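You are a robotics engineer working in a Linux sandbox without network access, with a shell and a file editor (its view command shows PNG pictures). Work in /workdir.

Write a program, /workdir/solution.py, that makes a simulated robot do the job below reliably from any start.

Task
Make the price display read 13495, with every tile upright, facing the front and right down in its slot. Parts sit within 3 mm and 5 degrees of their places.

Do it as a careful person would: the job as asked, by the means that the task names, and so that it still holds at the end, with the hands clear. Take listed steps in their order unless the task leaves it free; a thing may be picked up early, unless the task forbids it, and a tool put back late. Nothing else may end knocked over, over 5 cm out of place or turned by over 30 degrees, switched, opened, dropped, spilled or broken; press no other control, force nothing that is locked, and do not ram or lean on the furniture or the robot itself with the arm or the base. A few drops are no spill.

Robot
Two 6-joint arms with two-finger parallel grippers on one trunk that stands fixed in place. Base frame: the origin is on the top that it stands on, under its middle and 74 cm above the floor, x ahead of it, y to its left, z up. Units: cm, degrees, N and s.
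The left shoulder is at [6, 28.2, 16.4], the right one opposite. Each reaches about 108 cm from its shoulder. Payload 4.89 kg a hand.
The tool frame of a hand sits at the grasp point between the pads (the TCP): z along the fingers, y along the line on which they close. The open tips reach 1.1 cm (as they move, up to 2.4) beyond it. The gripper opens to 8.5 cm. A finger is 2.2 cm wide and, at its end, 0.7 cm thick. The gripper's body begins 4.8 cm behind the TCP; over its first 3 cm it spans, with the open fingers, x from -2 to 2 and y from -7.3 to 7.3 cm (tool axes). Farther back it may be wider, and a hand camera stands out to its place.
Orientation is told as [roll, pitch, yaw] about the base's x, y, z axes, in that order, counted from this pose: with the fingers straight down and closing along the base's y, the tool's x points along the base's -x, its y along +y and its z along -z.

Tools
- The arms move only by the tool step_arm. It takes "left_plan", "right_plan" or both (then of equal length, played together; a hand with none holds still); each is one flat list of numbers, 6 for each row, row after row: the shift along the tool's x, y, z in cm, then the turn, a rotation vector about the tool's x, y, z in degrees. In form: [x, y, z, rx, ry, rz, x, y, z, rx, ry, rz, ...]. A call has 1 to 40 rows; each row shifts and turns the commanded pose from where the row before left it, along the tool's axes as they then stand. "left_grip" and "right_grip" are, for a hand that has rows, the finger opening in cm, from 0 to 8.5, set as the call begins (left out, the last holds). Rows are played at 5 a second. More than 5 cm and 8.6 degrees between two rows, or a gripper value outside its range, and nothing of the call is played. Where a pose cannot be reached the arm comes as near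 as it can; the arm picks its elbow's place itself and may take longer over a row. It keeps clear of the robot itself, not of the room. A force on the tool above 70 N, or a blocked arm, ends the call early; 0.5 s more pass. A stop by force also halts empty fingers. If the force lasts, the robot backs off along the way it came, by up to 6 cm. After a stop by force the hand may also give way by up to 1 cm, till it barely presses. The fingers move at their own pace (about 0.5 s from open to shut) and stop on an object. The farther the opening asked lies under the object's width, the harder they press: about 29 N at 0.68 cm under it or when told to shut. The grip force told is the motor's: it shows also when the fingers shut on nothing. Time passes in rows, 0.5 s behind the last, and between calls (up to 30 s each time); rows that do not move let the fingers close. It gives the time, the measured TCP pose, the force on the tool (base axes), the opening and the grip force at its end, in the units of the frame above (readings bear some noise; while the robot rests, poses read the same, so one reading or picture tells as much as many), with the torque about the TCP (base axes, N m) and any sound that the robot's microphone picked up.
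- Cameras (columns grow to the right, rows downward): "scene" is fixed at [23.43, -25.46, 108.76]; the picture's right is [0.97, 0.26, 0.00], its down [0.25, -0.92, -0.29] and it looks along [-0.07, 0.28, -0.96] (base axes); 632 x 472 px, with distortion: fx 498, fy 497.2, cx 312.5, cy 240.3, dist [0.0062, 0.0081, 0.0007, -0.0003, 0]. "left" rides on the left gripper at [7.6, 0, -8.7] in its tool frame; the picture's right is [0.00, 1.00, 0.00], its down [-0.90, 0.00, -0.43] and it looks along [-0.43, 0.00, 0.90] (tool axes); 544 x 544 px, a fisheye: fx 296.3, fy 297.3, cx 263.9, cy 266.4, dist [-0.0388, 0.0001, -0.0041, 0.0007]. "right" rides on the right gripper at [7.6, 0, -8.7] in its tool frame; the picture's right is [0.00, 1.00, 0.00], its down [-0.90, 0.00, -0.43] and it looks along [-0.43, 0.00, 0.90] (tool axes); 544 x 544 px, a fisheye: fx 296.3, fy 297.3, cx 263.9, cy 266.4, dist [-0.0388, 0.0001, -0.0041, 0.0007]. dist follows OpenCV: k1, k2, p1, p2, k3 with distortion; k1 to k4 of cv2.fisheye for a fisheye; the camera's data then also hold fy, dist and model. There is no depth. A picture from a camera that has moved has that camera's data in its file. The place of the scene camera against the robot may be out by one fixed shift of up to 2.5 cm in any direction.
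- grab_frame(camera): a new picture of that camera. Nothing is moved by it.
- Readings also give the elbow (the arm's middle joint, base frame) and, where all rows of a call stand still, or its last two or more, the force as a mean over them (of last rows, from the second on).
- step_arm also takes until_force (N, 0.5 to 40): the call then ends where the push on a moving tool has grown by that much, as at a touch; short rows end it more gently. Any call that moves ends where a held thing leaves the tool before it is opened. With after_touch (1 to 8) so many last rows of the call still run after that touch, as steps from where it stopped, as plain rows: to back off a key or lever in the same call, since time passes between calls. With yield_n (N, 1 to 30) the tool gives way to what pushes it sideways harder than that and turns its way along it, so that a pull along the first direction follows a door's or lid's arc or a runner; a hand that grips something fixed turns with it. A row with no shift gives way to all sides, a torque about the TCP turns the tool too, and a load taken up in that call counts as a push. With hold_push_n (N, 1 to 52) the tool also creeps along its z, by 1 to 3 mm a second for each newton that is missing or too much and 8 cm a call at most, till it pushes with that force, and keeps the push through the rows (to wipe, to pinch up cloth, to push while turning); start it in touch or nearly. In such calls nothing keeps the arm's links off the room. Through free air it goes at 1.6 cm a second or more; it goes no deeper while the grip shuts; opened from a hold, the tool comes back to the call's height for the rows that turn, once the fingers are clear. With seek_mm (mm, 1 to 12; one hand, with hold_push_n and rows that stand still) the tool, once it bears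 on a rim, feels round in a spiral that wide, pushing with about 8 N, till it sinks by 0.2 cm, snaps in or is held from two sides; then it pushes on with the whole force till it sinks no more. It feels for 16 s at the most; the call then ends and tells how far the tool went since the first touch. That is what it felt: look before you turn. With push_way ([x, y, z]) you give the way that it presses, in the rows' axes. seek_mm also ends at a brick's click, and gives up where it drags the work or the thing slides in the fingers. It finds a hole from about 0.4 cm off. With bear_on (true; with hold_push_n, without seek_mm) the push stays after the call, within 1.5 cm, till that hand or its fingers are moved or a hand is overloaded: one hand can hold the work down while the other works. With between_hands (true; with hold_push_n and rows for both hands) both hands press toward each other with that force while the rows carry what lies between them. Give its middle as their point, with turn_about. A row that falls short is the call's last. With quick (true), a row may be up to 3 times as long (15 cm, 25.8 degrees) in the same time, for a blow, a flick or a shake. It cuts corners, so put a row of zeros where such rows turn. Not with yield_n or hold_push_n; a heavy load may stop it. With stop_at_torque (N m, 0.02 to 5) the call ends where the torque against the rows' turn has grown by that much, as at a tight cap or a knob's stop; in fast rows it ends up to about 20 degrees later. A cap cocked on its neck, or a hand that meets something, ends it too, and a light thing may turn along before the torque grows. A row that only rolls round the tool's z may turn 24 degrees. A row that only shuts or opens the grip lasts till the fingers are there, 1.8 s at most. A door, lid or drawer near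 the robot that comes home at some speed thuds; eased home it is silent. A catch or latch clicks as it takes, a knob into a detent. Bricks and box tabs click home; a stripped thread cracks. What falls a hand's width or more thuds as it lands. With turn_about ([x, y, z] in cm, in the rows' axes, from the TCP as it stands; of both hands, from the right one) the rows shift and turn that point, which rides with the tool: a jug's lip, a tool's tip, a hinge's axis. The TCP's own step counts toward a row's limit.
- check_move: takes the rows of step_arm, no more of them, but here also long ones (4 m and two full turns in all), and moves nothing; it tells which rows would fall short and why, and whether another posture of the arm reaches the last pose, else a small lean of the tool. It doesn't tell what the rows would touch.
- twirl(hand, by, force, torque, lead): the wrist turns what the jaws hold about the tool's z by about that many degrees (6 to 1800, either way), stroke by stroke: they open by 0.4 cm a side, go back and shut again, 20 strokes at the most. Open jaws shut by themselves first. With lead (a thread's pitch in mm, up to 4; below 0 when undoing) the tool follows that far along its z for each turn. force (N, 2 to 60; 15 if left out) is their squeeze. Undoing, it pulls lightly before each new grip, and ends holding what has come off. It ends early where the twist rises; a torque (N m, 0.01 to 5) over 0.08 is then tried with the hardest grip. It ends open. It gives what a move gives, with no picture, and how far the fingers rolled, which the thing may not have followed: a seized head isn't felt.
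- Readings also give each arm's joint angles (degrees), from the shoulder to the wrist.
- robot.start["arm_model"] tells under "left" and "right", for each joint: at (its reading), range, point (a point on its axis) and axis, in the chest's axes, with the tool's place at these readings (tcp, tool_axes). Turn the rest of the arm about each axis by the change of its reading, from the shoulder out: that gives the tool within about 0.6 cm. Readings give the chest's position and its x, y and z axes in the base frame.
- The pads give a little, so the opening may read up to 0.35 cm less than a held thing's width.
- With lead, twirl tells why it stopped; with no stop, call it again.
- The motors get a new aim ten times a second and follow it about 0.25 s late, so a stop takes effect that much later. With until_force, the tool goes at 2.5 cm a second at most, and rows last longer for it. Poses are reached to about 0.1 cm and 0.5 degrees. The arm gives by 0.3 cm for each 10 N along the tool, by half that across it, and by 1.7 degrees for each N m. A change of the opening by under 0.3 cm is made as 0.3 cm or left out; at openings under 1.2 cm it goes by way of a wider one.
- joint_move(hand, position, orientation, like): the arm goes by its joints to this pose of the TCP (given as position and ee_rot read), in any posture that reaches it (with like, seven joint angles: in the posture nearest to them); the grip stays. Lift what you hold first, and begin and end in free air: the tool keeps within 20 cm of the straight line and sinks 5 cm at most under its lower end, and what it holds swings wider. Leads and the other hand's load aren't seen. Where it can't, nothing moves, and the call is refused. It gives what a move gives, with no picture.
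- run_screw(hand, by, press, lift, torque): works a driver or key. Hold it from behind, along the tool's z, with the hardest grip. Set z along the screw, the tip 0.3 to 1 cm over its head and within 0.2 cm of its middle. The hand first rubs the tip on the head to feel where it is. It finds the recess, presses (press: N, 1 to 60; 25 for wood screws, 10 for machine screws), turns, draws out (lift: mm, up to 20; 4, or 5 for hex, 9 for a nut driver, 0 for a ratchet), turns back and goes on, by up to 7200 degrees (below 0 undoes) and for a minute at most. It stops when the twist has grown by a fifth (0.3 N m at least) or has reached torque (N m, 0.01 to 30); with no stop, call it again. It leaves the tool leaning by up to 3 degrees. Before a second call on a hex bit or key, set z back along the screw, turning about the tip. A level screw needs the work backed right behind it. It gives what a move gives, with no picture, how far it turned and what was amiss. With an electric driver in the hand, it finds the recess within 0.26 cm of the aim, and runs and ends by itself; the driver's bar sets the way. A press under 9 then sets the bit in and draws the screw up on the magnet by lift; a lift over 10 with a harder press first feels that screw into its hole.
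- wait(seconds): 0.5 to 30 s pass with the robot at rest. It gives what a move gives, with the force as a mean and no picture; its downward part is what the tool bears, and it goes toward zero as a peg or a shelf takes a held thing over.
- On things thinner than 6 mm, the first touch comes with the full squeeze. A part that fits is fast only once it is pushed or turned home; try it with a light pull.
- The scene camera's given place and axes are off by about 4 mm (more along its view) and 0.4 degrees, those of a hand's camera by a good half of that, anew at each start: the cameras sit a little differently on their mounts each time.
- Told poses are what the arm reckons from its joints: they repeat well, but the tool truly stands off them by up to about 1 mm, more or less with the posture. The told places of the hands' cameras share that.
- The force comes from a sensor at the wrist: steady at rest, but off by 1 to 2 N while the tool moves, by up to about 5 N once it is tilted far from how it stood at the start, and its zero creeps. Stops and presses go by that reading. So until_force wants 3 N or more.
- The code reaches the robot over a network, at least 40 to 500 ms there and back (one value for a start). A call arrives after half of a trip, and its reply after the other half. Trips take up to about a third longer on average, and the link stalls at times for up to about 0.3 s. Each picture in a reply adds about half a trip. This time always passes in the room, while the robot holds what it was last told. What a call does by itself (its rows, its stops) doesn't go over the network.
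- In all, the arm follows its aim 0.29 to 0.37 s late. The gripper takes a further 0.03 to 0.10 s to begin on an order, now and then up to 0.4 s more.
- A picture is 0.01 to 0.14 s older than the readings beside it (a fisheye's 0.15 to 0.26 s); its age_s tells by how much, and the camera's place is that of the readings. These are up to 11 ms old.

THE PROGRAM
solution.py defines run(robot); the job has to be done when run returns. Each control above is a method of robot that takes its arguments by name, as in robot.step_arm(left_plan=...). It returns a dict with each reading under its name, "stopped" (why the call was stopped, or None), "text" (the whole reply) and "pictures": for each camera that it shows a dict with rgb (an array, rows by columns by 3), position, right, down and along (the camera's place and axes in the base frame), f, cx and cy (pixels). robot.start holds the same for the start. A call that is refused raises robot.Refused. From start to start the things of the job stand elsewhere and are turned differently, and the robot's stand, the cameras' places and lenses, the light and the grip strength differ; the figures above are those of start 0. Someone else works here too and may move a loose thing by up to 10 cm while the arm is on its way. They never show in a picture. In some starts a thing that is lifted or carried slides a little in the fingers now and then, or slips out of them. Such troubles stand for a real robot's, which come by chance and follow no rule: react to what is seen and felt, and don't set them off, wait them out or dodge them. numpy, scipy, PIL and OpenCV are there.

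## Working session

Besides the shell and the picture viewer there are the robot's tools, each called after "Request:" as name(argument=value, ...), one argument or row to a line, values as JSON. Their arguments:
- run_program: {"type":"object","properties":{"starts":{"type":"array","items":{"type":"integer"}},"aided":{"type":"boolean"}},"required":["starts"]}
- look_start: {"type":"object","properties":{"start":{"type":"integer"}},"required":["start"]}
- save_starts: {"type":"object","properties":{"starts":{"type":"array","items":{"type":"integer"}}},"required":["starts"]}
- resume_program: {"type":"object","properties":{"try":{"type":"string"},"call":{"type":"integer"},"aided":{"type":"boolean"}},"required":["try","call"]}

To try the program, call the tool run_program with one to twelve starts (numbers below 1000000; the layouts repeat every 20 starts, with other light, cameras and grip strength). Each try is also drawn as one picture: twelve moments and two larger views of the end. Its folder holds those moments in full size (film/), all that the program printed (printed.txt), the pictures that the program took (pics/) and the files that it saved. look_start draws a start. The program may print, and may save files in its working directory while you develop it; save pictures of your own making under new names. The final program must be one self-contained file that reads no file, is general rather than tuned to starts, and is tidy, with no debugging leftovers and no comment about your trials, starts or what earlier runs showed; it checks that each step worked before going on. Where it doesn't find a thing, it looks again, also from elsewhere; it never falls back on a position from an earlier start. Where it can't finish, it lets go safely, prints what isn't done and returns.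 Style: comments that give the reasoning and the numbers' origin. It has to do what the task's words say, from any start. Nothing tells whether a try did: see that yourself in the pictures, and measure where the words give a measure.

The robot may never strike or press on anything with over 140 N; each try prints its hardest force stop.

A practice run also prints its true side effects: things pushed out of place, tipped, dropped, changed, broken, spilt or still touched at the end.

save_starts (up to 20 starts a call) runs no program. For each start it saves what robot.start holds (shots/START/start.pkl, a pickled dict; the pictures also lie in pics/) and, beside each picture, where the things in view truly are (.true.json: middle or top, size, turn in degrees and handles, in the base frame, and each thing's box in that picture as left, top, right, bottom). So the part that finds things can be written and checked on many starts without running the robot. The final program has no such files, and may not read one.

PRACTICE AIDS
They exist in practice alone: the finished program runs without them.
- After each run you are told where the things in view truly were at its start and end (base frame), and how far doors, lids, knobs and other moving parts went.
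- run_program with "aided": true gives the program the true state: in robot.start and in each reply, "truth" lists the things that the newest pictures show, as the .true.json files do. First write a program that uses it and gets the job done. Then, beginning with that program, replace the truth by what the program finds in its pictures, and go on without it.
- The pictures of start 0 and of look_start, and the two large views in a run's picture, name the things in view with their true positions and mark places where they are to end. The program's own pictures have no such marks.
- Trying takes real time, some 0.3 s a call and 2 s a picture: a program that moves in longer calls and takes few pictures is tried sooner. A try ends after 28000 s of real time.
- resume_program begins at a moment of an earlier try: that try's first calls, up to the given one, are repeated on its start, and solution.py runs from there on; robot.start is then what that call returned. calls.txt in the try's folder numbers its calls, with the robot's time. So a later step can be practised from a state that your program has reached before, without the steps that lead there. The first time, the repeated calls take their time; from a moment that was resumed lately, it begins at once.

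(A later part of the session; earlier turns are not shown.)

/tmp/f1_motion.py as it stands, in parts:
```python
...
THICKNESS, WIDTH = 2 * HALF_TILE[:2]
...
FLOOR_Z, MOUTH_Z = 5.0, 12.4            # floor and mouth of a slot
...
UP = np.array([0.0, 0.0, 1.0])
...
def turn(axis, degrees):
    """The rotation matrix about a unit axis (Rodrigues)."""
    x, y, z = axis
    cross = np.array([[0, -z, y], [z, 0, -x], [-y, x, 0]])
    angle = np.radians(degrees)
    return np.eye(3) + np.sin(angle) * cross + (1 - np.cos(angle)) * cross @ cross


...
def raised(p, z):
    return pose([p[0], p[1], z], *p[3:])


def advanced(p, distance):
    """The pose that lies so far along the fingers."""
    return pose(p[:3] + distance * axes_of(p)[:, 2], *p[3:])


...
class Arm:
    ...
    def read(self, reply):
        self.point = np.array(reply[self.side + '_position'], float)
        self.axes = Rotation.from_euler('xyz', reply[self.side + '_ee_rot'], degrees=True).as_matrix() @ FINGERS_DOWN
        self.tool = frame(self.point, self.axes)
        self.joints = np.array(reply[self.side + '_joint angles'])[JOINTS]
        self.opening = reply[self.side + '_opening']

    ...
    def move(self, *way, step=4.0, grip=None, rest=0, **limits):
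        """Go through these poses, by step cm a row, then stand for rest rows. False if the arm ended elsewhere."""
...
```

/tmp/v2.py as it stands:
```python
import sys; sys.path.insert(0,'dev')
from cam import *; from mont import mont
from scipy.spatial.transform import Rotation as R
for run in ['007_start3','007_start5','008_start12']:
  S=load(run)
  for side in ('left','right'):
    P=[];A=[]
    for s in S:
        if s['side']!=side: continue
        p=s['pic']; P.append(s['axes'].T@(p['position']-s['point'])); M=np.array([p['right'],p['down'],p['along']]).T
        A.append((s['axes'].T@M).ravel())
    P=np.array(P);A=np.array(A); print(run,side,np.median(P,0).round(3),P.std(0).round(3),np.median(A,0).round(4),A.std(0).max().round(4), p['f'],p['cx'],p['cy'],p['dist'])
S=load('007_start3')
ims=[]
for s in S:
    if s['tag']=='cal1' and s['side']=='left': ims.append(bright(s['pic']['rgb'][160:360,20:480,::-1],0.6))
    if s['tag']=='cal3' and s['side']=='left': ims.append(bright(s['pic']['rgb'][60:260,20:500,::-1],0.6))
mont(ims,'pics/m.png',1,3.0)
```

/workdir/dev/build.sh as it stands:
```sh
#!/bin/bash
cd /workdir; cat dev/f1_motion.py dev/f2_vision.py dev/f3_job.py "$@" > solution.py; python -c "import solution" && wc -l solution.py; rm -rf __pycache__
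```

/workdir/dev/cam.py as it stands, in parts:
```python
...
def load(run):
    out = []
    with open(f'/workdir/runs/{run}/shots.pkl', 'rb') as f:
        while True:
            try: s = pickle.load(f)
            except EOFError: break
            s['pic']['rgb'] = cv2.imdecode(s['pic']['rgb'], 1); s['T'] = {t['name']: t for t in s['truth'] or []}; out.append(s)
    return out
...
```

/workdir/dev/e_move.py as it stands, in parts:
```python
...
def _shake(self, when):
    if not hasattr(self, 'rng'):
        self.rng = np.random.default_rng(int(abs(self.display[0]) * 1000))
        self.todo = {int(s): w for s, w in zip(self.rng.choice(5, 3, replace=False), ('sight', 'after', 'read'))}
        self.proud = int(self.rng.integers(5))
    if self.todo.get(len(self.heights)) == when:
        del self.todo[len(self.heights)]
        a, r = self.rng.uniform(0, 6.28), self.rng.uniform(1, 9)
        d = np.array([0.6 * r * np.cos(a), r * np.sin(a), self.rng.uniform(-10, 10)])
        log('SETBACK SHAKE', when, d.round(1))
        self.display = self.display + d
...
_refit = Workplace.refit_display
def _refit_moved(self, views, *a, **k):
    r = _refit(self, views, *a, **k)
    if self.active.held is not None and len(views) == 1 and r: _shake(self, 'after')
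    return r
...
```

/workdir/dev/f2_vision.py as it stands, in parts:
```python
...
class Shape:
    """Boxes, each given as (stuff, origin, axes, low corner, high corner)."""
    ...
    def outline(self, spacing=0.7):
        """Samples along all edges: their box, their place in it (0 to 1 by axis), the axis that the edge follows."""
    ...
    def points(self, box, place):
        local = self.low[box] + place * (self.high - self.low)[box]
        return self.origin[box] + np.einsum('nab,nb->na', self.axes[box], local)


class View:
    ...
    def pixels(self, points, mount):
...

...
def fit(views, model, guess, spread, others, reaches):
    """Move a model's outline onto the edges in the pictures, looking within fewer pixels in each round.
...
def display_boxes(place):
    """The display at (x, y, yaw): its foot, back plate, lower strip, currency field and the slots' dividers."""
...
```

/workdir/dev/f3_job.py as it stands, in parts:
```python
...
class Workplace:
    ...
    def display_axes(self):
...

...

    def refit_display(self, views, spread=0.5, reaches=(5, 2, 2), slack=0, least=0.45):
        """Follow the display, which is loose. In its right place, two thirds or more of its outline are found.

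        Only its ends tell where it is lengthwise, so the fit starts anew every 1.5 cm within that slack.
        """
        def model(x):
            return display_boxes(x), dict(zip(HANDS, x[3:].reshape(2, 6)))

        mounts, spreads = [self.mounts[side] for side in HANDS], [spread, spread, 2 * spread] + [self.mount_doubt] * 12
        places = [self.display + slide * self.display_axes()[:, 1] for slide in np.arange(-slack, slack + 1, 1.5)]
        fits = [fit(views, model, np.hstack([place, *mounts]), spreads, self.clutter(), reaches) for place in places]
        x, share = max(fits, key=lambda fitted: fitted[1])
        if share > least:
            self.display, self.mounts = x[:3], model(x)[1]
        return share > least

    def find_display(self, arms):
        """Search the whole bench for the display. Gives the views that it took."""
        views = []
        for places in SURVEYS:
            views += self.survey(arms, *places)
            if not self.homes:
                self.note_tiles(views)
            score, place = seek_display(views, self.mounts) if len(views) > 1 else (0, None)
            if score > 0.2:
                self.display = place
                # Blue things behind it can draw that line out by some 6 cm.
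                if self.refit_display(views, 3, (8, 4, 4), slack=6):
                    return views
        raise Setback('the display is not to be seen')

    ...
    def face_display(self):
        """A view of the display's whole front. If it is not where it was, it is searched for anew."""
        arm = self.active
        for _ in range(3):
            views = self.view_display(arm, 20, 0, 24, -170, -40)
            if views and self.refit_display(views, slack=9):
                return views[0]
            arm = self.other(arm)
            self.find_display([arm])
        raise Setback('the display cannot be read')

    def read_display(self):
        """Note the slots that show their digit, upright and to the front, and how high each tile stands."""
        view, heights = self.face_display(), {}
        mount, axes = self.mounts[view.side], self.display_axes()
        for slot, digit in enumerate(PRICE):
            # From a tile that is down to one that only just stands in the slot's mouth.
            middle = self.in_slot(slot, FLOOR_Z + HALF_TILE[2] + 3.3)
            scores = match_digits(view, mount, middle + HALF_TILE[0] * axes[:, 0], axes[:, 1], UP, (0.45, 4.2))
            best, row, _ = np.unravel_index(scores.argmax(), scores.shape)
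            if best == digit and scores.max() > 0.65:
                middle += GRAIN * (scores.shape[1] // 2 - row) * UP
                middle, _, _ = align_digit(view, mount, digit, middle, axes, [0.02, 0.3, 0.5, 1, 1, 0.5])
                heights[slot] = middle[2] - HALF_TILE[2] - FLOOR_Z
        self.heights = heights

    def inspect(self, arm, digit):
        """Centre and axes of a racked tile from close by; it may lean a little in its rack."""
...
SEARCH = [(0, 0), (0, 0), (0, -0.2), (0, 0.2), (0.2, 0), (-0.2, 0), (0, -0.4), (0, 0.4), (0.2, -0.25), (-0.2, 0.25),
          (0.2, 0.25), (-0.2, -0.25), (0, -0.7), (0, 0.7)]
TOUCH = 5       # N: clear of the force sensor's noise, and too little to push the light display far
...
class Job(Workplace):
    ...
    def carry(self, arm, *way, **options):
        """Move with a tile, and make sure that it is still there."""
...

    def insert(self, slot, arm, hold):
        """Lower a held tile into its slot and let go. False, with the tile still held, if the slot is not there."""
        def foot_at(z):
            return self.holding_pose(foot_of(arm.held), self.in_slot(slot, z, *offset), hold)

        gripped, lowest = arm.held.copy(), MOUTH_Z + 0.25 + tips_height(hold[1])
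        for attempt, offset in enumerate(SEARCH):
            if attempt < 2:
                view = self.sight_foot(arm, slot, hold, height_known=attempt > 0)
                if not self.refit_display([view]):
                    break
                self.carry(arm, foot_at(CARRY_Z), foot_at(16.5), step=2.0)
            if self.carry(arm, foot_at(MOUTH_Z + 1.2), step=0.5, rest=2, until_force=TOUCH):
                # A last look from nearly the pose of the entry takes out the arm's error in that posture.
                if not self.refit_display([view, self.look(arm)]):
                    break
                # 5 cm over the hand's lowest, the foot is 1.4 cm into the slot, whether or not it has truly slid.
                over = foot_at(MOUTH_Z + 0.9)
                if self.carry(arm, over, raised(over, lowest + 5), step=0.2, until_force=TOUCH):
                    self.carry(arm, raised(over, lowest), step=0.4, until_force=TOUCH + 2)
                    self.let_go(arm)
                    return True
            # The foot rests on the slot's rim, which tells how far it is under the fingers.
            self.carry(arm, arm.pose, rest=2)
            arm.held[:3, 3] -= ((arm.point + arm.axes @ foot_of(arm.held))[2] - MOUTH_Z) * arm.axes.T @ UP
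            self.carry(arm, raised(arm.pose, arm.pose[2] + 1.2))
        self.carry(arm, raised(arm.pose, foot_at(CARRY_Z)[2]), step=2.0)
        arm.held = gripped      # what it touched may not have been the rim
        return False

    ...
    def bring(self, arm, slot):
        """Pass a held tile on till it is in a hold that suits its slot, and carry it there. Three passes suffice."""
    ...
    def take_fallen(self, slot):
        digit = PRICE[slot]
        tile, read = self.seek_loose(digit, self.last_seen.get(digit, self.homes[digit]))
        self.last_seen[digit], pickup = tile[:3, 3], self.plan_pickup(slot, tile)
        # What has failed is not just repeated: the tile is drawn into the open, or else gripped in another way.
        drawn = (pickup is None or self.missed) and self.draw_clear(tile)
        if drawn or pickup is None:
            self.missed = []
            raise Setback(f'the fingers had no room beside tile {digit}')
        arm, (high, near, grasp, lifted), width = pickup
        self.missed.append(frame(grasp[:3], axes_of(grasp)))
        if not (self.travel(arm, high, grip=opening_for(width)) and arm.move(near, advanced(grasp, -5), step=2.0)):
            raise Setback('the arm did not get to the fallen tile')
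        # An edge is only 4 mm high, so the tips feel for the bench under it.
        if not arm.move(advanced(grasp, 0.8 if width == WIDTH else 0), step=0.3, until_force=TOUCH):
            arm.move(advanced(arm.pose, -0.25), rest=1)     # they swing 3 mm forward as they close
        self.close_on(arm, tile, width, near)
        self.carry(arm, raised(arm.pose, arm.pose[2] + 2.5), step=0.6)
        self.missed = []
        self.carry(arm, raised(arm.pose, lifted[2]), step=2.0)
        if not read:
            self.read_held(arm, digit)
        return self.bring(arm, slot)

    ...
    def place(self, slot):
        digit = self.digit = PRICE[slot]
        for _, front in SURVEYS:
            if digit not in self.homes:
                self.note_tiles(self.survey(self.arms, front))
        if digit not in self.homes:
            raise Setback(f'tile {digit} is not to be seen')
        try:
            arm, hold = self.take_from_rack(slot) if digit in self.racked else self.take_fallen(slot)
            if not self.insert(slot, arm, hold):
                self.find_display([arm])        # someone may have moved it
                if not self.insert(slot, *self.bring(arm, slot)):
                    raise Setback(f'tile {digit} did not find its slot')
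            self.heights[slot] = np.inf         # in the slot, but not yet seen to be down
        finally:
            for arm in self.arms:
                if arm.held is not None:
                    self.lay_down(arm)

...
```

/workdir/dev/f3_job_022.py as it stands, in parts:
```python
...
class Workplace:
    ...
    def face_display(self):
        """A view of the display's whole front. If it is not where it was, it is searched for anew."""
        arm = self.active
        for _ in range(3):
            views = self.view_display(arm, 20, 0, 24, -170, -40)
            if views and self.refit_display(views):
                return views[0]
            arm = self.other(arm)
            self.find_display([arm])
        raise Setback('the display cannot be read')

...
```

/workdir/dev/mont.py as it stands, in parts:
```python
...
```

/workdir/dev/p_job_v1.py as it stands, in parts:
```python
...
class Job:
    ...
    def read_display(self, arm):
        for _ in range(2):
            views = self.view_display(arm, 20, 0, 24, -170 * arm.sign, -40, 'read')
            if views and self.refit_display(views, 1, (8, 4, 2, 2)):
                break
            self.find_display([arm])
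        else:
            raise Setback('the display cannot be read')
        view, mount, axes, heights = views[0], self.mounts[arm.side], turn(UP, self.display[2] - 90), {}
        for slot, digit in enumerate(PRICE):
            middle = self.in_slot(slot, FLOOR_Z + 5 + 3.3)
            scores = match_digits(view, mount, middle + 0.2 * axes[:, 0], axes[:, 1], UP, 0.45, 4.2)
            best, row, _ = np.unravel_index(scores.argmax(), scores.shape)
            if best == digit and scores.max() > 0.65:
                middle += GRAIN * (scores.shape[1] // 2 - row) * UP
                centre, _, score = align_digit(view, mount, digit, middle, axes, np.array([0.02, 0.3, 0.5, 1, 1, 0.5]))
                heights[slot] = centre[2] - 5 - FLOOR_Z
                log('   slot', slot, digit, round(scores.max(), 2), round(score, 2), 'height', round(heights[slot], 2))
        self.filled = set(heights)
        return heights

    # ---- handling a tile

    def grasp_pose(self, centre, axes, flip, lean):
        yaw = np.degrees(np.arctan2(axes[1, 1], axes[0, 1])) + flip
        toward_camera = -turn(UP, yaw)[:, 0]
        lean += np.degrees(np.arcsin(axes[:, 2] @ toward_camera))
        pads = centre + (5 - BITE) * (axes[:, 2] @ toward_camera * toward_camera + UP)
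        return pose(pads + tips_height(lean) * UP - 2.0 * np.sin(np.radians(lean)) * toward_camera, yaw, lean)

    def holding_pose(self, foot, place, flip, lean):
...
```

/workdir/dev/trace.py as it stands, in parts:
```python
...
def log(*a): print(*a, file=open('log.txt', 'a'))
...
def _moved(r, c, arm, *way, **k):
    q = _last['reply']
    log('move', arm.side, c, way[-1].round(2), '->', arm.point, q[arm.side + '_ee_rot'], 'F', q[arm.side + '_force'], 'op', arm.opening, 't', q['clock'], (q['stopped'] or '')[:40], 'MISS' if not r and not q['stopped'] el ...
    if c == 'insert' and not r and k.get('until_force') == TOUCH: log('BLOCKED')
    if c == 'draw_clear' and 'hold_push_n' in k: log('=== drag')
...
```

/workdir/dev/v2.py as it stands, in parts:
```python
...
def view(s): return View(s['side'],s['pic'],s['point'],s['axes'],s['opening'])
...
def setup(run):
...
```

```bash
cd /workdir/dev; cat > t_read2.py <<'EOF'
from v2 import *
import glob,os
from multiprocessing import Pool
class R: start=pickle.load(open(glob.glob('/workdir/shots/*/start.pkl')[0],'rb'))
def one(run):
    try: S,D,M=setup(run)
    except Exception: return []
    out=[]
    for s in [s for s in S if s['tag']=='read'][0:6:2]:
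        v=view(s); ax=turn(UP,D[2]-90)
        model=lambda x:(display_boxes(x),M)
        r=[fit([v],model,D+k*ax[:,1],[.5,.5,1],[],(5,2,2)) for k in np.arange(-9,10,1.5)]
        sh=np.array([q[1] for q in r]); out.append((run,sh[6],np.delete(sh,[5,6,7]).max(),sh))
    return out
if __name__=='__main__':
    runs=sorted(os.path.basename(d) for p in ('015','016','020','022','026') for d in glob.glob(f'/workdir/runs/{p}_*'))
    A=[a for o in Pool(2).map(one,runs,1) for a in o]
    m=np.array([[a[1],a[2]] for a in A]); print(len(A),'right',np.percentile(m[:,0],[0,5,50,100]),'wrong',np.percentile(m[:,1],[0,50,95,100]),'lead',np.percentile(m[:,0]-m[:,1],[0,5,25,50]))
    for a in sorted(A,key=lambda a:a[1]-a[2])[:8]: print(a[0],a[3].round(2))
EOF
timeout 500 python t_read2.py; cat > blocks.py <<'EOF'
import glob,re,numpy as np,collections
C=collections.Counter()
for f in sorted(glob.glob('/workdir/runs/0[12]*/log.txt')):
    L=open(f).read().split('\n'); first=True
    for i,l in enumerate(L):
        if l.startswith(('===','passed')): first=True
        if l.startswith('BLOCKED') and first and ' insert ' in L[i-1]:
            first=False
            a,b=[list(map(float,x.split())) for x in re.findall(r'\[([^]]*)\]',L[i-1])[:2]]
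            t=np.radians(a[4]); low=12.65+2.4*np.cos(t)+1.1*abs(np.sin(t)); C[round((b[2]-low)*5)/5]+=1
print(sorted(C.items()))
EOF
python blocks.py; cat > t_look.py <<'EOF'
from v2 import *
S,D,M=setup('026_start75'); s=[s for s in S if s['tag']=='read'][0]; v=view(s)
im=np.ascontiguousarray(s['pic']['rgb'][...,::-1]); im2=im.copy(); sh=Shape(display_boxes(D)); b,p,_=sh.outline()
for q in v.pixels(sh.points(b,p),M[v.side]): cv2.circle(im2,tuple(map(int,q)),0,(0,0,255))
cv2.imwrite('../pics/m.png',cv2.resize(np.hstack([im,im2]),None,fx=1.3,fy=1.3))
EOF
python t_look.py
```

```text
[(5.0, 2), (6.0, 2), (6.2, 2), (6.4, 1), (6.6, 1), (6.8, 3), (7.0, 2), (7.2, 1), (7.4, 1), (7.8, 1), (9.0, 2), (9.4, 1)]Traceback (most recent call last):
  File "/workdir/dev/t_read2.py", line 18, in <module>
    m=np.array([[a[1],a[2]] for a in A]); print(len(A),'right',np.percentile(m[:,0],[0,5,50,100]),'wrong',np.percentile(m[:,1],[0,50,95,100]),'lead',np.percentile(m[:,0]-m[:,1],[0,5,25,50]))
                                                                             ~^^^^^
IndexError: too many indices for array: array is 1-dimensional, but 2 were indexed
Traceback (most recent call last):
  File "/workdir/dev/t_look.py", line 2, in <module>
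    S,D,M=setup('026_start75'); s=[s for s in S if s['tag']=='read'][0]; v=view(s)
                                  ~~~~~~~~~~~~~~~~~~~~~~~~~~~~~~~~~~^^^
IndexError: list index out of range
```

View /workdir/pics/m.png

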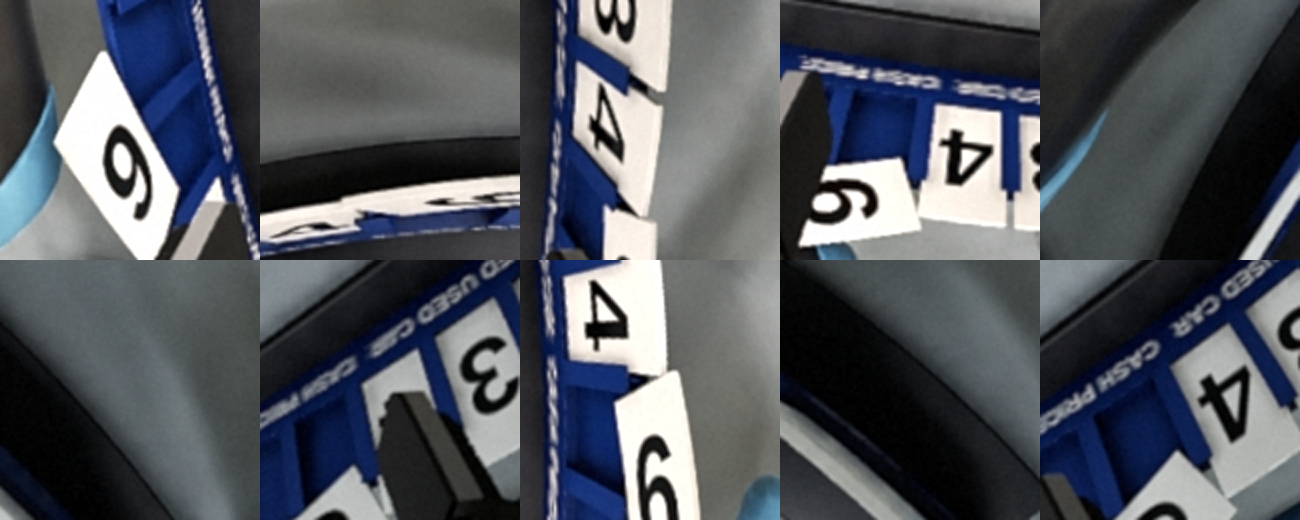

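```bash
cd /workdir/dev; sed -i "s/if s\['tag'\]=='read'/if abs(s['pose'][4]+40)<.01/" t_read2.py t_look.py; timeout 560 python t_read2.py; python t_look.py
```

```text
126 right [0.405 0.468 0.659 0.859] wrong [0.332 0.503 0.602 0.633] lead [-0.164  0.055  0.124  0.162]
020_start50 [0.4  0.43 0.47 0.48 0.63 0.64 0.47 0.47 0.46 0.5  0.47 0.49 0.49]
020_start50 [0.4  0.43 0.43 0.47 0.62 0.64 0.48 0.48 0.48 0.5  0.46 0.48 0.49]
020_start50 [0.37 0.39 0.4  0.42 0.57 0.57 0.43 0.41 0.41 0.45 0.4  0.39 0.35]
026_start75 [0.31 0.39 0.37 0.36 0.37 0.38 0.42 0.38 0.39 0.37 0.36 0.35 0.29]
016_start41 [0.29 0.35 0.35 0.32 0.36 0.42 0.41 0.33 0.34 0.33 0.35 0.34 0.35]
022_start55 [0.3  0.34 0.33 0.34 0.36 0.39 0.44 0.37 0.37 0.36 0.39 0.37 0.32]
020_start48 [0.38 0.42 0.43 0.45 0.47 0.53 0.52 0.45 0.42 0.43 0.35 0.34 0.34]
015_start105 [0.48 0.55 0.52 0.52 0.53 0.55 0.6  0.5  0.43 0.43 0.49 0.47 0.44]
```

View /workdir/pics/m.png

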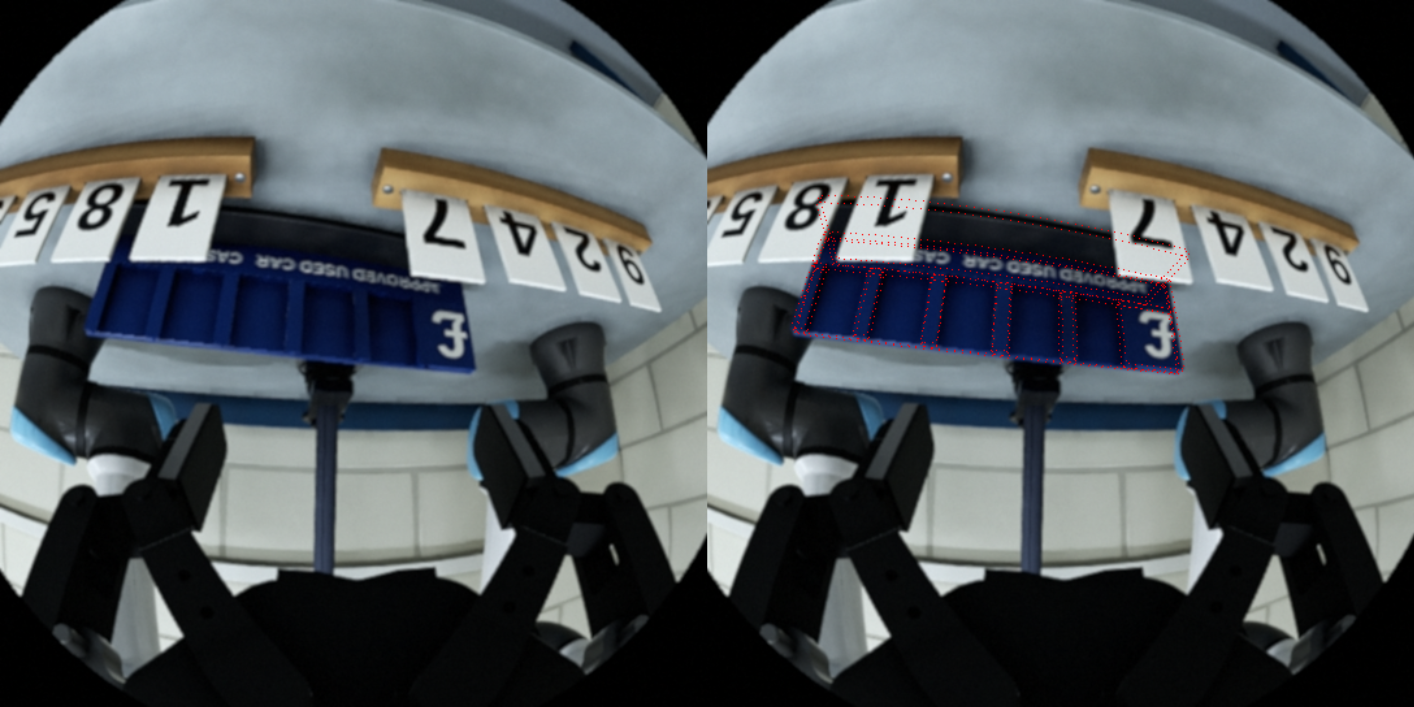

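```bash
cd /workdir; python - <<'EOF'
def edit(p,*pairs):
    s=open(p).read()
    for a,b in pairs:
        assert s.count(a)==1,a
        s=s.replace(a,b)
    open(p,'w').write(s)
edit('dev/f3_job.py',
('self.refit_display(views, slack=9)','self.refit_display(views)'),
('''slack=0, least=0.45):
        """Follow the display, which is loose. In its right place, two thirds or more of its outline are found.
''','''slack=0, least=0.3):
        """Follow the display, which is loose. Over half of its outline is found in its place, under a fifth off it.
'''),
('self.refit_display(views, 3, (8, 4, 4), slack=6)','self.refit_display(views, 3, (8, 4, 4), slack=6, least=0.45)'),
('''    def read_display(self):
        """Note the slots that show their digit, upright and to the front, and how high each tile stands."""
''','''    def read_slots(self):
        """For the slots that show their digit, upright and to the front: how high the tile stands."""
'''),
('''        self.heights = heights

''','''        return heights

    def read_display(self):
        heights = self.read_slots()
        # A display that was moved along itself still fits its outline, but its tiles then seem to be gone.
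        if any(slot not in heights for slot in self.heights):
            self.find_display([self.active])
            heights = self.read_slots()
        self.heights = heights

'''),
('''                # 5 cm over the hand's lowest, the foot is 1.4 cm into the slot, whether or not it has truly slid.
                over = foot_at(MOUTH_Z + 0.9)
                if self.carry(arm, over, raised(over, lowest + 5), step=0.2, until_force=TOUCH):
''','''                over = foot_at(MOUTH_Z + 0.9)
                self.carry(arm, over, raised(over, lowest + 5), step=0.2, until_force=TOUCH)
                # The rim stops the hand 6.4 cm over its lowest, or higher if the tile has slid. 5.5 cm is surely in.
                if arm.point[2] < lowest + 5.5:
'''),
('''        if not arm.move(advanced(grasp, 0.8 if width == WIDTH else 0), step=0.3, until_force=TOUCH):
            arm.move(advanced(arm.pose, -0.25), rest=1)     # they swing 3 mm forward as they close
''','''        arm.move(advanced(grasp, 0.8 if width == WIDTH else 0), step=0.3, until_force=TOUCH)
        arm.move(advanced(arm.pose, -0.25), rest=1)     # they swing 3 mm forward as they close
'''))
s=open('dev/trace.py').read()
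s=s.replace("""    if c == 'insert' and not r and k.get('until_force') == TOUCH: log('BLOCKED')""","""    if c == 'insert' and not r and k.get('until_force') == TOUCH and arm.point[2] > 20.7: log('BLOCKED')""")
open('dev/trace.py','w').write(s)
s=open('dev/e_move.py').read()
s=s.replace("""        log('SETBACK SHAKE'""","""        if when == 'read': d = r * np.sign(np.sin(a)) * self.display_axes()[:, 1]
        log('SETBACK SHAKE'""").replace("""    r = _refit(self, views, *a, **k)
""","""    r = _refit(self, views, *a, **k)
""")
open('dev/e_move.py','w').write(s)
EOF
awk 'length>120' dev/f*.py; dev/build.sh dev/trace.py dev/e_move.py
```

```text
1537 solution.py
```

Request:
run_program(
  starts=[75,76,77,78,79,80],
  aided=true,
)

```text
start 75: the program ran to its end; ended at 471 s after 179 calls; force stops 0; side effects: none; picture: runs/027_start75/film.png
truly, at the start (base frame, cm): price display middle [22.5, 6.3, 6.2], turned 83.0 degrees; digit one tile middle [33.8, 14.7, 5.8], turned 90.0 degrees; digit three tile middle [34.2, 37.2, 5.8], turned 90.0 degrees; digit four tile middle [34.2, -12.3, 5.8], turned 90.0 degrees; digit nine tile middle [34.2, -27.3, 5.8], turned 90.0 degrees; digit five tile middle [33.8, 29.7, 5.8], turned 90.0 degrees; digit seven tile middle [33.8, -4.7, 5.8], turned 90.0 degrees; digit two tile middle [34.2, -19.8, 5.8], turned 90.0 degrees; digit eight tile middle [33.8, 22.2, 5.8], turned 90.0 degrees
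truly, at the end (base frame, cm): price display middle [22.5, 6.3, 6.2], turned 83.0 degrees; digit one tile middle [21.6, -3.7, 10.0], turned 83.0 degrees; digit three tile middle [22.3, 2.6, 10.0], turned 83.0 degrees; digit four tile middle [23.0, 8.9, 10.0], turned 83.0 degrees; digit nine tile middle [23.8, 15.1, 10.0], turned 83.0 degrees; digit five tile middle [24.6, 21.4, 10.0], turned 83.0 degrees
Done.

start 76: the program ran to its end; ended at 1354 s after 544 calls; force stops 0; side effects: none; picture: runs/027_start76/film.png
truly, at the start (base frame, cm): price display middle [30.9, 4.4, 6.2], turned 83.0 degrees; digit one tile middle [43.8, 14.7, 5.8], turned 90.0 degrees; digit three tile middle [44.2, 37.2, 5.8], turned 90.0 degrees; digit four tile middle [44.2, -12.3, 5.8], turned 90.0 degrees; digit nine tile middle [44.2, -27.3, 5.8], turned 90.0 degrees; digit five tile middle [43.8, 29.7, 5.8], turned 90.0 degrees; digit two tile middle [44.2, -19.8, 5.8], turned 90.0 degrees; digit seven tile middle [43.8, -4.7, 5.8], turned 90.0 degrees; digit eight tile middle [43.8, 22.2, 5.8], turned 90.0 degrees
truly, at the end (base frame, cm): price display middle [30.9, 4.4, 6.2], turned 83.0 degrees; digit one tile middle [30.0, -5.6, 10.0], turned 83.0 degrees; digit three tile middle [30.6, 0.7, 10.0], turned 83.0 degrees; digit four tile middle [31.4, 7.0, 10.0], turned 83.0 degrees; digit nine tile middle [32.2, 13.3, 10.0], turned 83.0 degrees; digit five tile middle [32.9, 19.6, 10.0], turned 83.0 degrees
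Setback: tile 3 did not find its slot
Setback: the fingers did not close on the tile
Setback: the fingers did not close on the tile
Done.

start 77: the program ran to its end; ended at 351 s after 153 calls; force stops 0; side effects: none; picture: runs/027_start77/film.png
truly, at the start (base frame, cm): price display middle [27.6, 4.0, 6.2], turned 81.0 degrees; digit one tile middle [43.8, 14.7, 5.8], turned 90.0 degrees; digit three tile middle [44.2, 37.2, 5.8], turned 90.0 degrees; digit four tile middle [44.2, -12.3, 5.8], turned 90.0 degrees; digit nine tile middle [44.2, -27.3, 5.8], turned 90.0 degrees; digit five tile middle [43.8, 29.7, 5.8], turned 90.0 degrees; digit eight tile middle [43.8, 22.2, 5.8], turned 90.0 degrees; digit two tile middle [44.2, -19.8, 5.8], turned 90.0 degrees; digit seven tile middle [43.8, -4.7, 5.8], turned 90.0 degrees
truly, at the end (base frame, cm): price display middle [27.6, 4.0, 6.2], turned 81.0 degrees; digit one tile middle [26.2, -5.9, 10.0], turned 81.0 degrees; digit three tile middle [27.2, 0.2, 10.0], turned 81.0 degrees; digit four tile middle [28.3, 6.5, 10.0], turned 81.0 degrees; digit nine tile middle [29.2, 12.7, 10.0], turned 81.0 degrees; digit five tile middle [30.3, 18.9, 10.0], turned 81.0 degrees
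Done.

start 78: the program ran to its end; ended at 375 s after 153 calls; force stops 0; side effects: none; picture: runs/027_start78/film.png
truly, at the start (base frame, cm): price display middle [28.0, 5.6, 6.2], turned 80.0 degrees; digit one tile middle [43.8, 14.7, 5.8], turned 90.0 degrees; digit three tile middle [44.2, 37.2, 5.8], turned 90.0 degrees; digit four tile middle [44.2, -12.3, 5.8], turned 90.0 degrees; digit nine tile middle [44.2, -27.3, 5.8], turned 90.0 degrees; digit five tile middle [43.8, 29.7, 5.8], turned 90.0 degrees; digit eight tile middle [43.8, 22.2, 5.8], turned 90.0 degrees; digit two tile middle [44.2, -19.8, 5.8], turned 90.0 degrees; digit seven tile middle [43.8, -4.7, 5.8], turned 90.0 degrees
truly, at the end (base frame, cm): price display middle [28.0, 5.6, 6.2], turned 80.0 degrees; digit one tile middle [26.5, -4.3, 10.0], turned 80.0 degrees; digit three tile middle [27.6, 2.0, 10.0], turned 80.0 degrees; digit four tile middle [28.7, 8.2, 10.0], turned 80.0 degrees; digit nine tile middle [29.8, 14.3, 10.0], turned 80.0 degrees; digit five tile middle [30.9, 20.5, 10.0], turned 80.0 degrees
Done.

start 79: the program ran to its end; ended at 553 s after 225 calls; force stops 0; side effects: none; picture: runs/027_start79/film.png
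truly, at the start (base frame, cm): price display middle [25.7, 5.7, 6.2], turned 86.0 degrees; digit one tile middle [43.8, 14.8, 5.8], turned 90.0 degrees; digit three tile middle [44.2, 37.3, 5.8], turned 90.0 degrees; digit four tile middle [44.2, -12.2, 5.8], turned 90.0 degrees; digit nine tile middle [44.2, -27.2, 5.8], turned 90.0 degrees; digit five tile middle [43.8, 29.8, 5.8], turned 90.0 degrees; digit eight tile middle [43.8, 22.3, 5.8], turned 90.0 degrees; digit seven tile middle [43.8, -4.7, 5.8], turned 90.0 degrees; digit two tile middle [44.2, -19.7, 5.8], turned 90.0 degrees
truly, at the end (base frame, cm): price display middle [25.7, 5.7, 6.2], turned 86.0 degrees; digit one tile middle [25.2, -4.4, 10.0], turned 85.0 degrees; digit three tile middle [25.7, 2.0, 10.0], turned 86.0 degrees; digit four tile middle [26.2, 8.3, 10.0], turned 86.0 degrees; digit nine tile middle [26.6, 14.6, 10.0], turned 86.0 degrees; digit five tile middle [27.1, 20.8, 10.0], turned 86.0 degrees
Setback: the tile slipped out of the fingers
Setback: the tile slipped out of the fingers
Setback: tile 9 does not stand in its rack
Setback: the tile slipped out of the fingers
Done.

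start 80: the program ran to its end; ended at 765 s after 325 calls; force stops 0; side effects: none; picture: runs/027_start80/film.png
truly, at the start (base frame, cm): price display middle [15.5, 3.9, 6.2], turned 98.0 degrees; digit one tile middle [33.8, 14.7, 5.8], turned 90.0 degrees; digit three tile middle [34.2, 37.2, 5.8], turned 90.0 degrees; digit four tile middle [34.2, -12.3, 5.8], turned 90.0 degrees; digit nine tile middle [34.2, -27.3, 5.8], turned 90.0 degrees; digit five tile middle [33.8, 29.7, 5.8], turned 90.0 degrees; digit eight tile middle [33.8, 22.2, 5.8], turned 90.0 degrees; digit two tile middle [34.2, -19.8, 5.8], turned 90.0 degrees; digit seven tile middle [33.8, -4.7, 5.8], turned 90.0 degrees
truly, at the end (base frame, cm): price display middle [15.5, 3.9, 6.2], turned 98.0 degrees; digit one tile middle [17.2, -6.1, 10.0], turned 98.0 degrees; digit three tile middle [16.3, 0.3, 10.0], turned 98.0 degrees; digit four tile middle [15.3, 6.5, 10.0], turned 98.0 degrees; digit nine tile middle [14.4, 12.8, 10.0], turned 98.0 degrees; digit five tile middle [13.6, 19.0, 10.0], turned 98.0 degrees
Setback: the tile slipped out of the fingers
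Setback: the tile slipped out of the fingers
Setback: the tile slipped out of the fingers
Done.
```

```bash
cd /workdir; python dev/rsum.py 027; grep -n "SHAKE\|^drop\|SETBACK\|NOT IN\|lowered\|^seek\|found\|put back\|pickup\|^heights\| insert .*stopped\|^refit" runs/027_start76/log.txt | cut -c1-135 | sed -n 8,130p
```

```text
75 Done. cal min 0.04 | !SHAKE after [-0.1  3.3 -6.7]@34! NOTIN ok ok ok PRESS !SHAKE sight [-0.5 -1.5  9. ]@119! NOTIN pass pass ok !SHAKE read [0.1 1.1 0. ]@169! ok
76 Done. cal min 0.04 | !SHAKE read [0.3 2.3 0. ]@21! B B B B B B ok !SHAKE sight [ 2.8  1.3 -9. ]@93! NOTIN B B B B B B B B B B B B B B NOTIN !tile 3 did not find its slot@196! LAY F23(N z6.1 tilt8 roll0) P0.4 !fingers did not close on the@647! F15(1 z2.0 tilt88 roll26) P5.7 !fingers did not close on the@893! F4(1 z10.6 tilt0 roll0) P5.7 pass pass ok F4(3 z0.2 tilt90 roll0) P5.7 pass ok ok PRESS ok !SHAKE after [ 1.3 -3.8  5.2]@1066! B B B B B B B B B B B B B B NOTIN pass pass ok
77 Done. cal min 0.02 | !SHAKE after [ 4.7 -1.7  4. ]@34! NOTIN ok ok !SHAKE read [-0.7 -4.6 -0. ]@77! ok !SHAKE sight [0.2 2.6 7.6]@116! NOTIN ok PRESS ok
78 Done. cal min 0.08 | !SHAKE sight [-0.3  1.  -5.2]@31! NOTIN ok ok PRESS !SHAKE after [ 2.9 -4.9  0.9]@96! NOTIN ok !SHAKE read [1.3 7.2 0. ]@118! ok ok
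79 Done. cal min 0.02 | !SHAKE after [-3.9 -4.5  8. ]@34! NOTIN B ok !SHAKE read [0.1 1.3 0. ]@66! ok s@108 ok s@143 F4(9 z1.0 tilt80 roll0) P5.7 pass ok !SHAKE sight [-1.9 -2.   1.2]@208! s@212 ok PRESS
80 Done. cal min 0.07 | !SHAKE read [ 0.7 -4.7 -0. ]@21! B B B B B B B B B B B B B B NOTIN ok s@156 B s@177 F4(3 z15.2 tilt64 roll64) P0.4 B B ok ok PRESS !SHAKE after [ 1.9 -2.6 -7.2]@266! s@273 F4(N z0.9 tilt81 roll1) P5.7 pass ok !SHAKE sight [ 1.9 -1.6  4.3]@345! NOTIN ok
35:refit [ 0.09  0.09 -0.39] [31.17  6.67 83.39] share 0.67
38:refit [0.08 0.73 0.03] [31.24  7.4  83.42] share 0.75
39:move left insert [ 30.31  -2.46  20.05 -96.58   0.     0.  ] -> [30.32 -2.51 21.54] [0.0, 0.1, -96.4] F [-0.2, 0.3, 1.1] op 0.39 t 1
44:drop 0.1
45:refit [ 0.08  0.42 -0.03] [31.32  7.82 83.39] share 0.63
48:refit [0.07 0.71 0.  ] [31.39  8.53 83.39] share 0.75
49:move left insert [ 30.44  -1.36  20.05 -96.61   0.     0.  ] -> [30.48 -1.38 21.53] [0.2, -0.1, -96.4] F [-0.1, 0.2, 0.3] op 0.39 t 
54:refit [0.09 0.67 0.02] [31.48  9.19 83.4 ] share 0.69
55:move left insert [ 30.51  -0.89  20.05 -96.6    0.     0.  ] -> [30.56 -0.9  21.54] [-0.3, -0.1, -96.9] F [0.1, 0.3, 0.4] op 0.39 t 
60:refit [0.06 0.59 0.01] [31.54  9.78 83.41] share 0.74
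61:move left insert [ 30.62   0.09  20.05 -96.59   0.     0.  ] -> [30.62  0.08 21.53] [0.2, -0.1, -96.4] F [-0.2, 0.3, 0.7] op 0.39 t 
66:refit [0.03 0.31 0.02] [31.57 10.09 83.43] share 0.72
67:move left insert [ 30.84   0.18  20.05 -96.57   0.     0.  ] -> [30.83  0.19 21.55] [-0.1, 0.2, -96.4] F [0.0, 0.2, 1.0] op 0.39 t 1
72:refit [ 0.03  0.18 -0.02] [31.6  10.27 83.41] share 0.72
73:move left insert [ 30.46   0.41  20.05 -96.59   0.     0.  ] -> [30.47  0.44 21.32] [0.3, 0.5, -96.8] F [0.7, 1.1, 0.2] op 0.39 t 15
78:refit [0.04 0.51 0.06] [31.65 10.78 83.48] share 0.73
83:lowered
85:refit [-0.06  0.2   0.16] [31.59 10.99 83.64] share 0.66
86:heights {0: -0.06}
94:SETBACK SHAKE sight [ 2.8  1.3 -9. ]
96:drop -0.15
97:refit [-0.17  0.05 -0.11] [34.26 12.35 74.54] share 0.04
99:NOT IN
102:seek 0.48 [31.5  4.5 84. ]
103:refit [-0.41  1.39 -0.57] [30.93  4.4  83.43] share 0.89
106:drop -0.13
107:refit [-0.03  0.03 -0.02] [30.9   4.44 83.41] share 0.71
109:move left insert [ 30.68   0.76  22.58 -96.59   0.     0.  ] -> [30.68  0.73 24.13] [0.1, 0.3, -96.3] F [-0.3, 0.8, 1.0] op 0.39 t 
114:drop -2.7
115:refit [-0.    0.02  0.07] [30.9   4.45 83.48] share 0.74
118:refit [-0.01 -0.07 -0.02] [30.89  4.38 83.46] share 0.82
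119:move left insert [ 30.76   1.47  20.05 -96.54   0.     0.  ] -> [30.78  1.44 24.12] [0.1, -0.1, -96.6] F [-0.2, 0.1, 1.5] op 0.39 t
124:refit [ 0.01  0.05 -0.02] [30.9   4.43 83.44] share 0.83
125:move left insert [ 30.75   1.32  20.05 -96.56   0.     0.  ] -> [30.79  1.29 24.12] [-0.2, 0.2, -96.6] F [-0.2, 0.4, 1.3] op 0.39 t
130:refit [0.   0.03 0.  ] [30.91  4.46 83.44] share 0.81
131:move left insert [ 30.8    1.74  20.05 -96.56   0.     0.  ] -> [30.8   1.73 24.1 ] [-0.2, -0.2, -96.6] F [-0.1, 0.0, 0.9] op 0.39 
136:refit [ 0.   -0.04  0.01] [30.91  4.42 83.45] share 0.82
137:move left insert [ 30.97   1.48  20.05 -96.55   0.     0.  ] -> [30.99  1.45 24.11] [0.3, 0.2, -96.6] F [0.1, 0.1, 0.6] op 0.39 t 2
142:refit [-0.02 -0.03 -0.  ] [30.89  4.39 83.44] share 0.81
143:move left insert [ 30.56   1.5   20.05 -96.56   0.     0.  ] -> [30.6   1.55 24.14] [-0.2, -0.2, -96.6] F [-0.2, 0.1, 1.0] op 0.39 
148:refit [ 0.01  0.04 -0.  ] [30.91  4.44 83.44] share 0.83
149:move left insert [ 30.73   1.13  20.05 -96.56   0.     0.  ] -> [30.71  1.07 24.12] [-0.1, -0.1, -96.6] F [-0.6, 0.0, 1.0] op 0.39 
154:refit [ 0.01 -0.01 -0.05] [30.91  4.43 83.39] share 0.8
155:move left insert [ 30.82   1.91  20.05 -96.61   0.     0.  ] -> [30.84  1.89 24.11] [0.2, 0.2, -96.2] F [0.0, 0.6, 1.2] op 0.39 t 2
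160:refit [-0.01  0.01  0.05] [30.9   4.44 83.45] share 0.82
161:move left insert [ 30.94   1.25  20.05 -96.55   0.     0.  ] -> [30.99  1.17 24.13] [0.2, 0.2, -96.7] F [0.4, 0.5, 0.7] op 0.39 t 2
166:refit [-0.    0.   -0.02] [30.9   4.44 83.43] share 0.8
167:move left insert [ 30.59   1.79  20.05 -96.57   0.     0.  ] -> [30.68  1.81 24.12] [-0.1, -0.2, -96.4] F [-0.3, 0.4, 1.4] op 0.39 
172:refit [0.01 0.   0.  ] [30.9   4.44 83.43] share 0.83
173:move left insert [ 31.     1.75  20.05 -96.57   0.     0.  ] -> [31.01  1.71 24.09] [0.0, 0.1, -96.9] F [-0.4, 0.4, 0.7] op 0.39 t 
178:refit [-0.   -0.03 -0.  ] [30.9   4.41 83.43] share 0.81
179:move left insert [ 30.54   1.27  20.05 -96.57   0.     0.  ] -> [30.58  1.25 24.1 ] [0.0, 0.1, -96.4] F [-0.4, 0.5, 0.7] op 0.39 t 
184:refit [0.01 0.02 0.  ] [30.92  4.44 83.43] share 0.81
185:move left insert [ 30.7    0.83  20.05 -96.57   0.     0.  ] -> [30.7   0.83 24.11] [0.0, 0.1, -96.9] F [-0.2, 0.3, 1.0] op 0.39 t 
190:refit [-0.02  0.   -0.  ] [30.9   4.44 83.43] share 0.79
191:move left insert [ 30.84   2.22  20.05 -96.57   0.     0.  ] -> [30.86  2.22 24.09] [0.0, 0.1, -96.4] F [-0.3, 0.5, 1.0] op 0.39 t 
196:NOT IN
197:SETBACK tile 3 did not find its slot
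204:put back
206:refit [-0.09 -0.08  0.16] [30.81  4.36 83.59] share 0.74
209:seek 0.48 [31.5  4.5 84. ]
210:refit [-0.4   1.39 -0.53] [30.94  4.4  83.47] share 0.92
212:refit [-0.14 -0.05  0.23] [30.8   4.35 83.7 ] share 0.73
213:heights {}
639:found None [[0.01, 0.99, 0.11], [-1.0, 0.0, 0.01], [0.01, -0.11, 0.99], [52.01, 4.41, 6.11]]
641:=== pickup left [  52.1    3.9   10.2 -180.3   -0.8   -6.5] 0.4
648:SETBACK the fingers did not close on the tile
650:refit [ 0.03 -0.01 -0.03] [30.83  4.35 83.68] share 0.75
651:heights {}
885:found 1 [[0.45, -0.02, 0.89], [-0.89, -0.0, 0.45], [-0.01, -1.0, -0.02], [43.93, 14.3, 1.96]]
887:=== pickup left [44.8 14.3  3.6 90.1 -1.1 27. ] 5.7
894:SETBACK the fingers did not close on the tile
896:refit [0.04 0.02 0.03] [30.87  4.36 83.71] share 0.68
897:heights {}
911:found 1 [[0.99, -0.12, -0.07], [0.12, 0.99, 0.01], [0.07, -0.02, 1.0], [30.37, 0.7, 10.63]]
912:=== pickup left [  29.5    0.8   15.4 -187.2   26.1   -0.5] 5.7
949:drop 0.67
950:refit [-0.06 -0.05 -0.16] [30.81  4.32 83.55] share 0.64
953:refit [-0.02  0.03  0.04] [30.79  4.35 83.59] share 0.76
958:lowered
960:refit [0.06 0.04 0.05] [30.85  4.39 83.64] share 0.74
961:heights {0: -0.01}
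970:found 3 [[0.0, 0.0, 1.0], [-1.0, 0.0, -0.0], [-0.0, -1.0, 0.0], [51.97, -0.46, 0.2]]
972:=== pickup right [52.  -0.5  2.1 89.8  0.   0. ] 5.7
993:drop -0.08
994:refit [-0.04 -0.02 -0.02] [30.82  4.37 83.62] share 0.72
997:refit [ 0.    0.02 -0.02] [30.82  4.39 83.6 ] share 0.8
1002:lowered
1004:refit [ 0.01 -0.05  0.08] [30.83  4.34 83.68] share 0.76
1005:heights {0: -0.02, 1: -0.01}
1015:drop -0.08
1016:refit [ 0.11 -0.02 -0.28] [30.94  4.32 83.41] share 0.75
1019:refit [-0.02  0.01  0.  ] [30.92  4.33 83.41] share 0.85
1024:lowered
1026:refit [0.   0.05 0.15] [30.92  4.39 83.55] share 0.73
1027:heights {0: -0.01, 1: 0.01, 2: 0.03}
1034:refit [-0.03 -0.01  0.04] [30.89  4.38 83.59] share 0.7
1035:heights {0: -0.02, 1: -0.0, 2: 0.01}
1044:drop 0.05
1045:refit [ 0.06  0.01 -0.14] [30.95  4.39 83.46] share 0.79
1048:refit [-0.01  0.01 -0.01] [30.95  4.39 83.44] share 0.88
1053:lowered
1055:refit [-0.05 -0.03  0.08] [30.9   4.37 83.53] share 0.78
1056:heights {0: -0.01, 1: 0.01, 2: 0.03, 3: 0.01}
1065:drop 0.15
1066:refit [ 0.04  0.04 -0.3 ] [30.94  4.4  83.22] share 0.73
1067:SETBACK SHAKE after [ 1.3 -3.8  5.2]
1070:refit [-1.56  0.18 -4.49] [30.67  0.81 83.96] share 0.56
1071:move right insert [ 32.48  15.96  20.05 -96.04   0.     0.  ] -> [32.65 15.91 22.06] [0.6, 0.2, -96.4] F [4.7, 0.2, -2.1] op 0.39 
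1076:drop -0.43
1077:refit [-0.14  0.26 -0.61] [30.53  1.06 83.35] share 0.58
1079:move right insert [ 32.51  16.31  23.31 -96.65   0.     0.  ] -> [32.51 16.33 24.16] [-0.3, 0.0, -96.4] F [0.8, 0.4, 0.9] op 0.39 
1084:refit [0.06 0.43 0.03] [30.59  1.49 83.38] share 0.66
1085:move right insert [ 32.54  16.54  20.05 -96.62   0.     0.  ] -> [32.56 16.56 24.17] [-0.3, 0.0, -96.4] F [0.8, -0.3, 0.2] op 0.39
1090:refit [0.03 0.2  0.01] [30.62  1.69 83.39] share 0.61
1091:move right insert [ 32.61  17.14  20.05 -96.61   0.     0.  ] -> [32.63 17.11 24.17] [0.2, 0.0, -96.4] F [0.8, 0.7, 0.7] op 0.39 t
1096:refit [-0.01  0.05 -0.01] [30.62  1.74 83.38] share 0.63
1097:move right insert [ 32.79  16.97  20.05 -96.62   0.     0.  ] -> [32.79 16.96 24.16] [-0.3, 0.0, -96.9] F [1.3, 0.3, 0.5] op 0.39 
1102:refit [ 0.04  0.31 -0.01] [30.66  2.06 83.37] share 0.64
1103:move right insert [ 32.43  17.33  20.05 -96.63   0.     0.  ] -> [32.38 17.33 24.17] [0.2, 0.0, -96.4] F [1.1, 0.2, 1.0] op 0.39 t
1108:refit [0.02 0.18 0.02] [30.68  2.23 83.38] share 0.66
1109:move right insert [ 32.6   17.08  20.05 -96.62   0.     0.  ] -> [32.65 17.07 24.18] [-0.2, 0.0, -96.8] F [0.6, 0.2, 0.8] op 0.39 
1114:refit [ 0.04  0.35 -0.  ] [30.72  2.59 83.38] share 0.68
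```

```bash
cd /workdir; python - <<'EOF'
def edit(p,*pairs):
    s=open(p).read()
    for a,b in pairs:
        assert s.count(a)==1,a
        s=s.replace(a,b)
    open(p,'w').write(s)
edit('dev/f3_job.py',
('def insert(self, slot, arm, hold):','def insert(self, slot, arm, hold, offsets):'),
('for attempt, offset in enumerate(SEARCH):','for attempt, offset in enumerate(offsets):'),
('''            if not self.insert(slot, arm, hold):
                self.find_display([arm])        # someone may have moved it
                if not self.insert(slot, *self.bring(arm, slot)):
''','''            if not self.insert(slot, arm, hold, SEARCH[:4]):
                self.find_display([arm])        # someone may have moved it
                if not self.insert(slot, *self.bring(arm, slot), SEARCH):
'''))
EOF
dev/build.sh; awk 'length>120' solution.py; python -m pyflakes solution.py 2>&1 | head; grep -n -i "open(\|pickle\|truth\|log(\|debug\|todo\|trial\|start [0-9]\|run [0-9]" solution.py; grep -n "print(" solution.py; cp solution.py dev/sol_028.py; md5sum solution.py
```

```text
1448 solution.py
python3.13: No module named pyflakes
1424:            print('Setback:', why)
1448:    print(f'Not done: the digits {missing} are not seen to be down in their slots.' if missing else 'Done.')
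956293423ce55bce1af2d2c04ebdb0b5  solution.py
```

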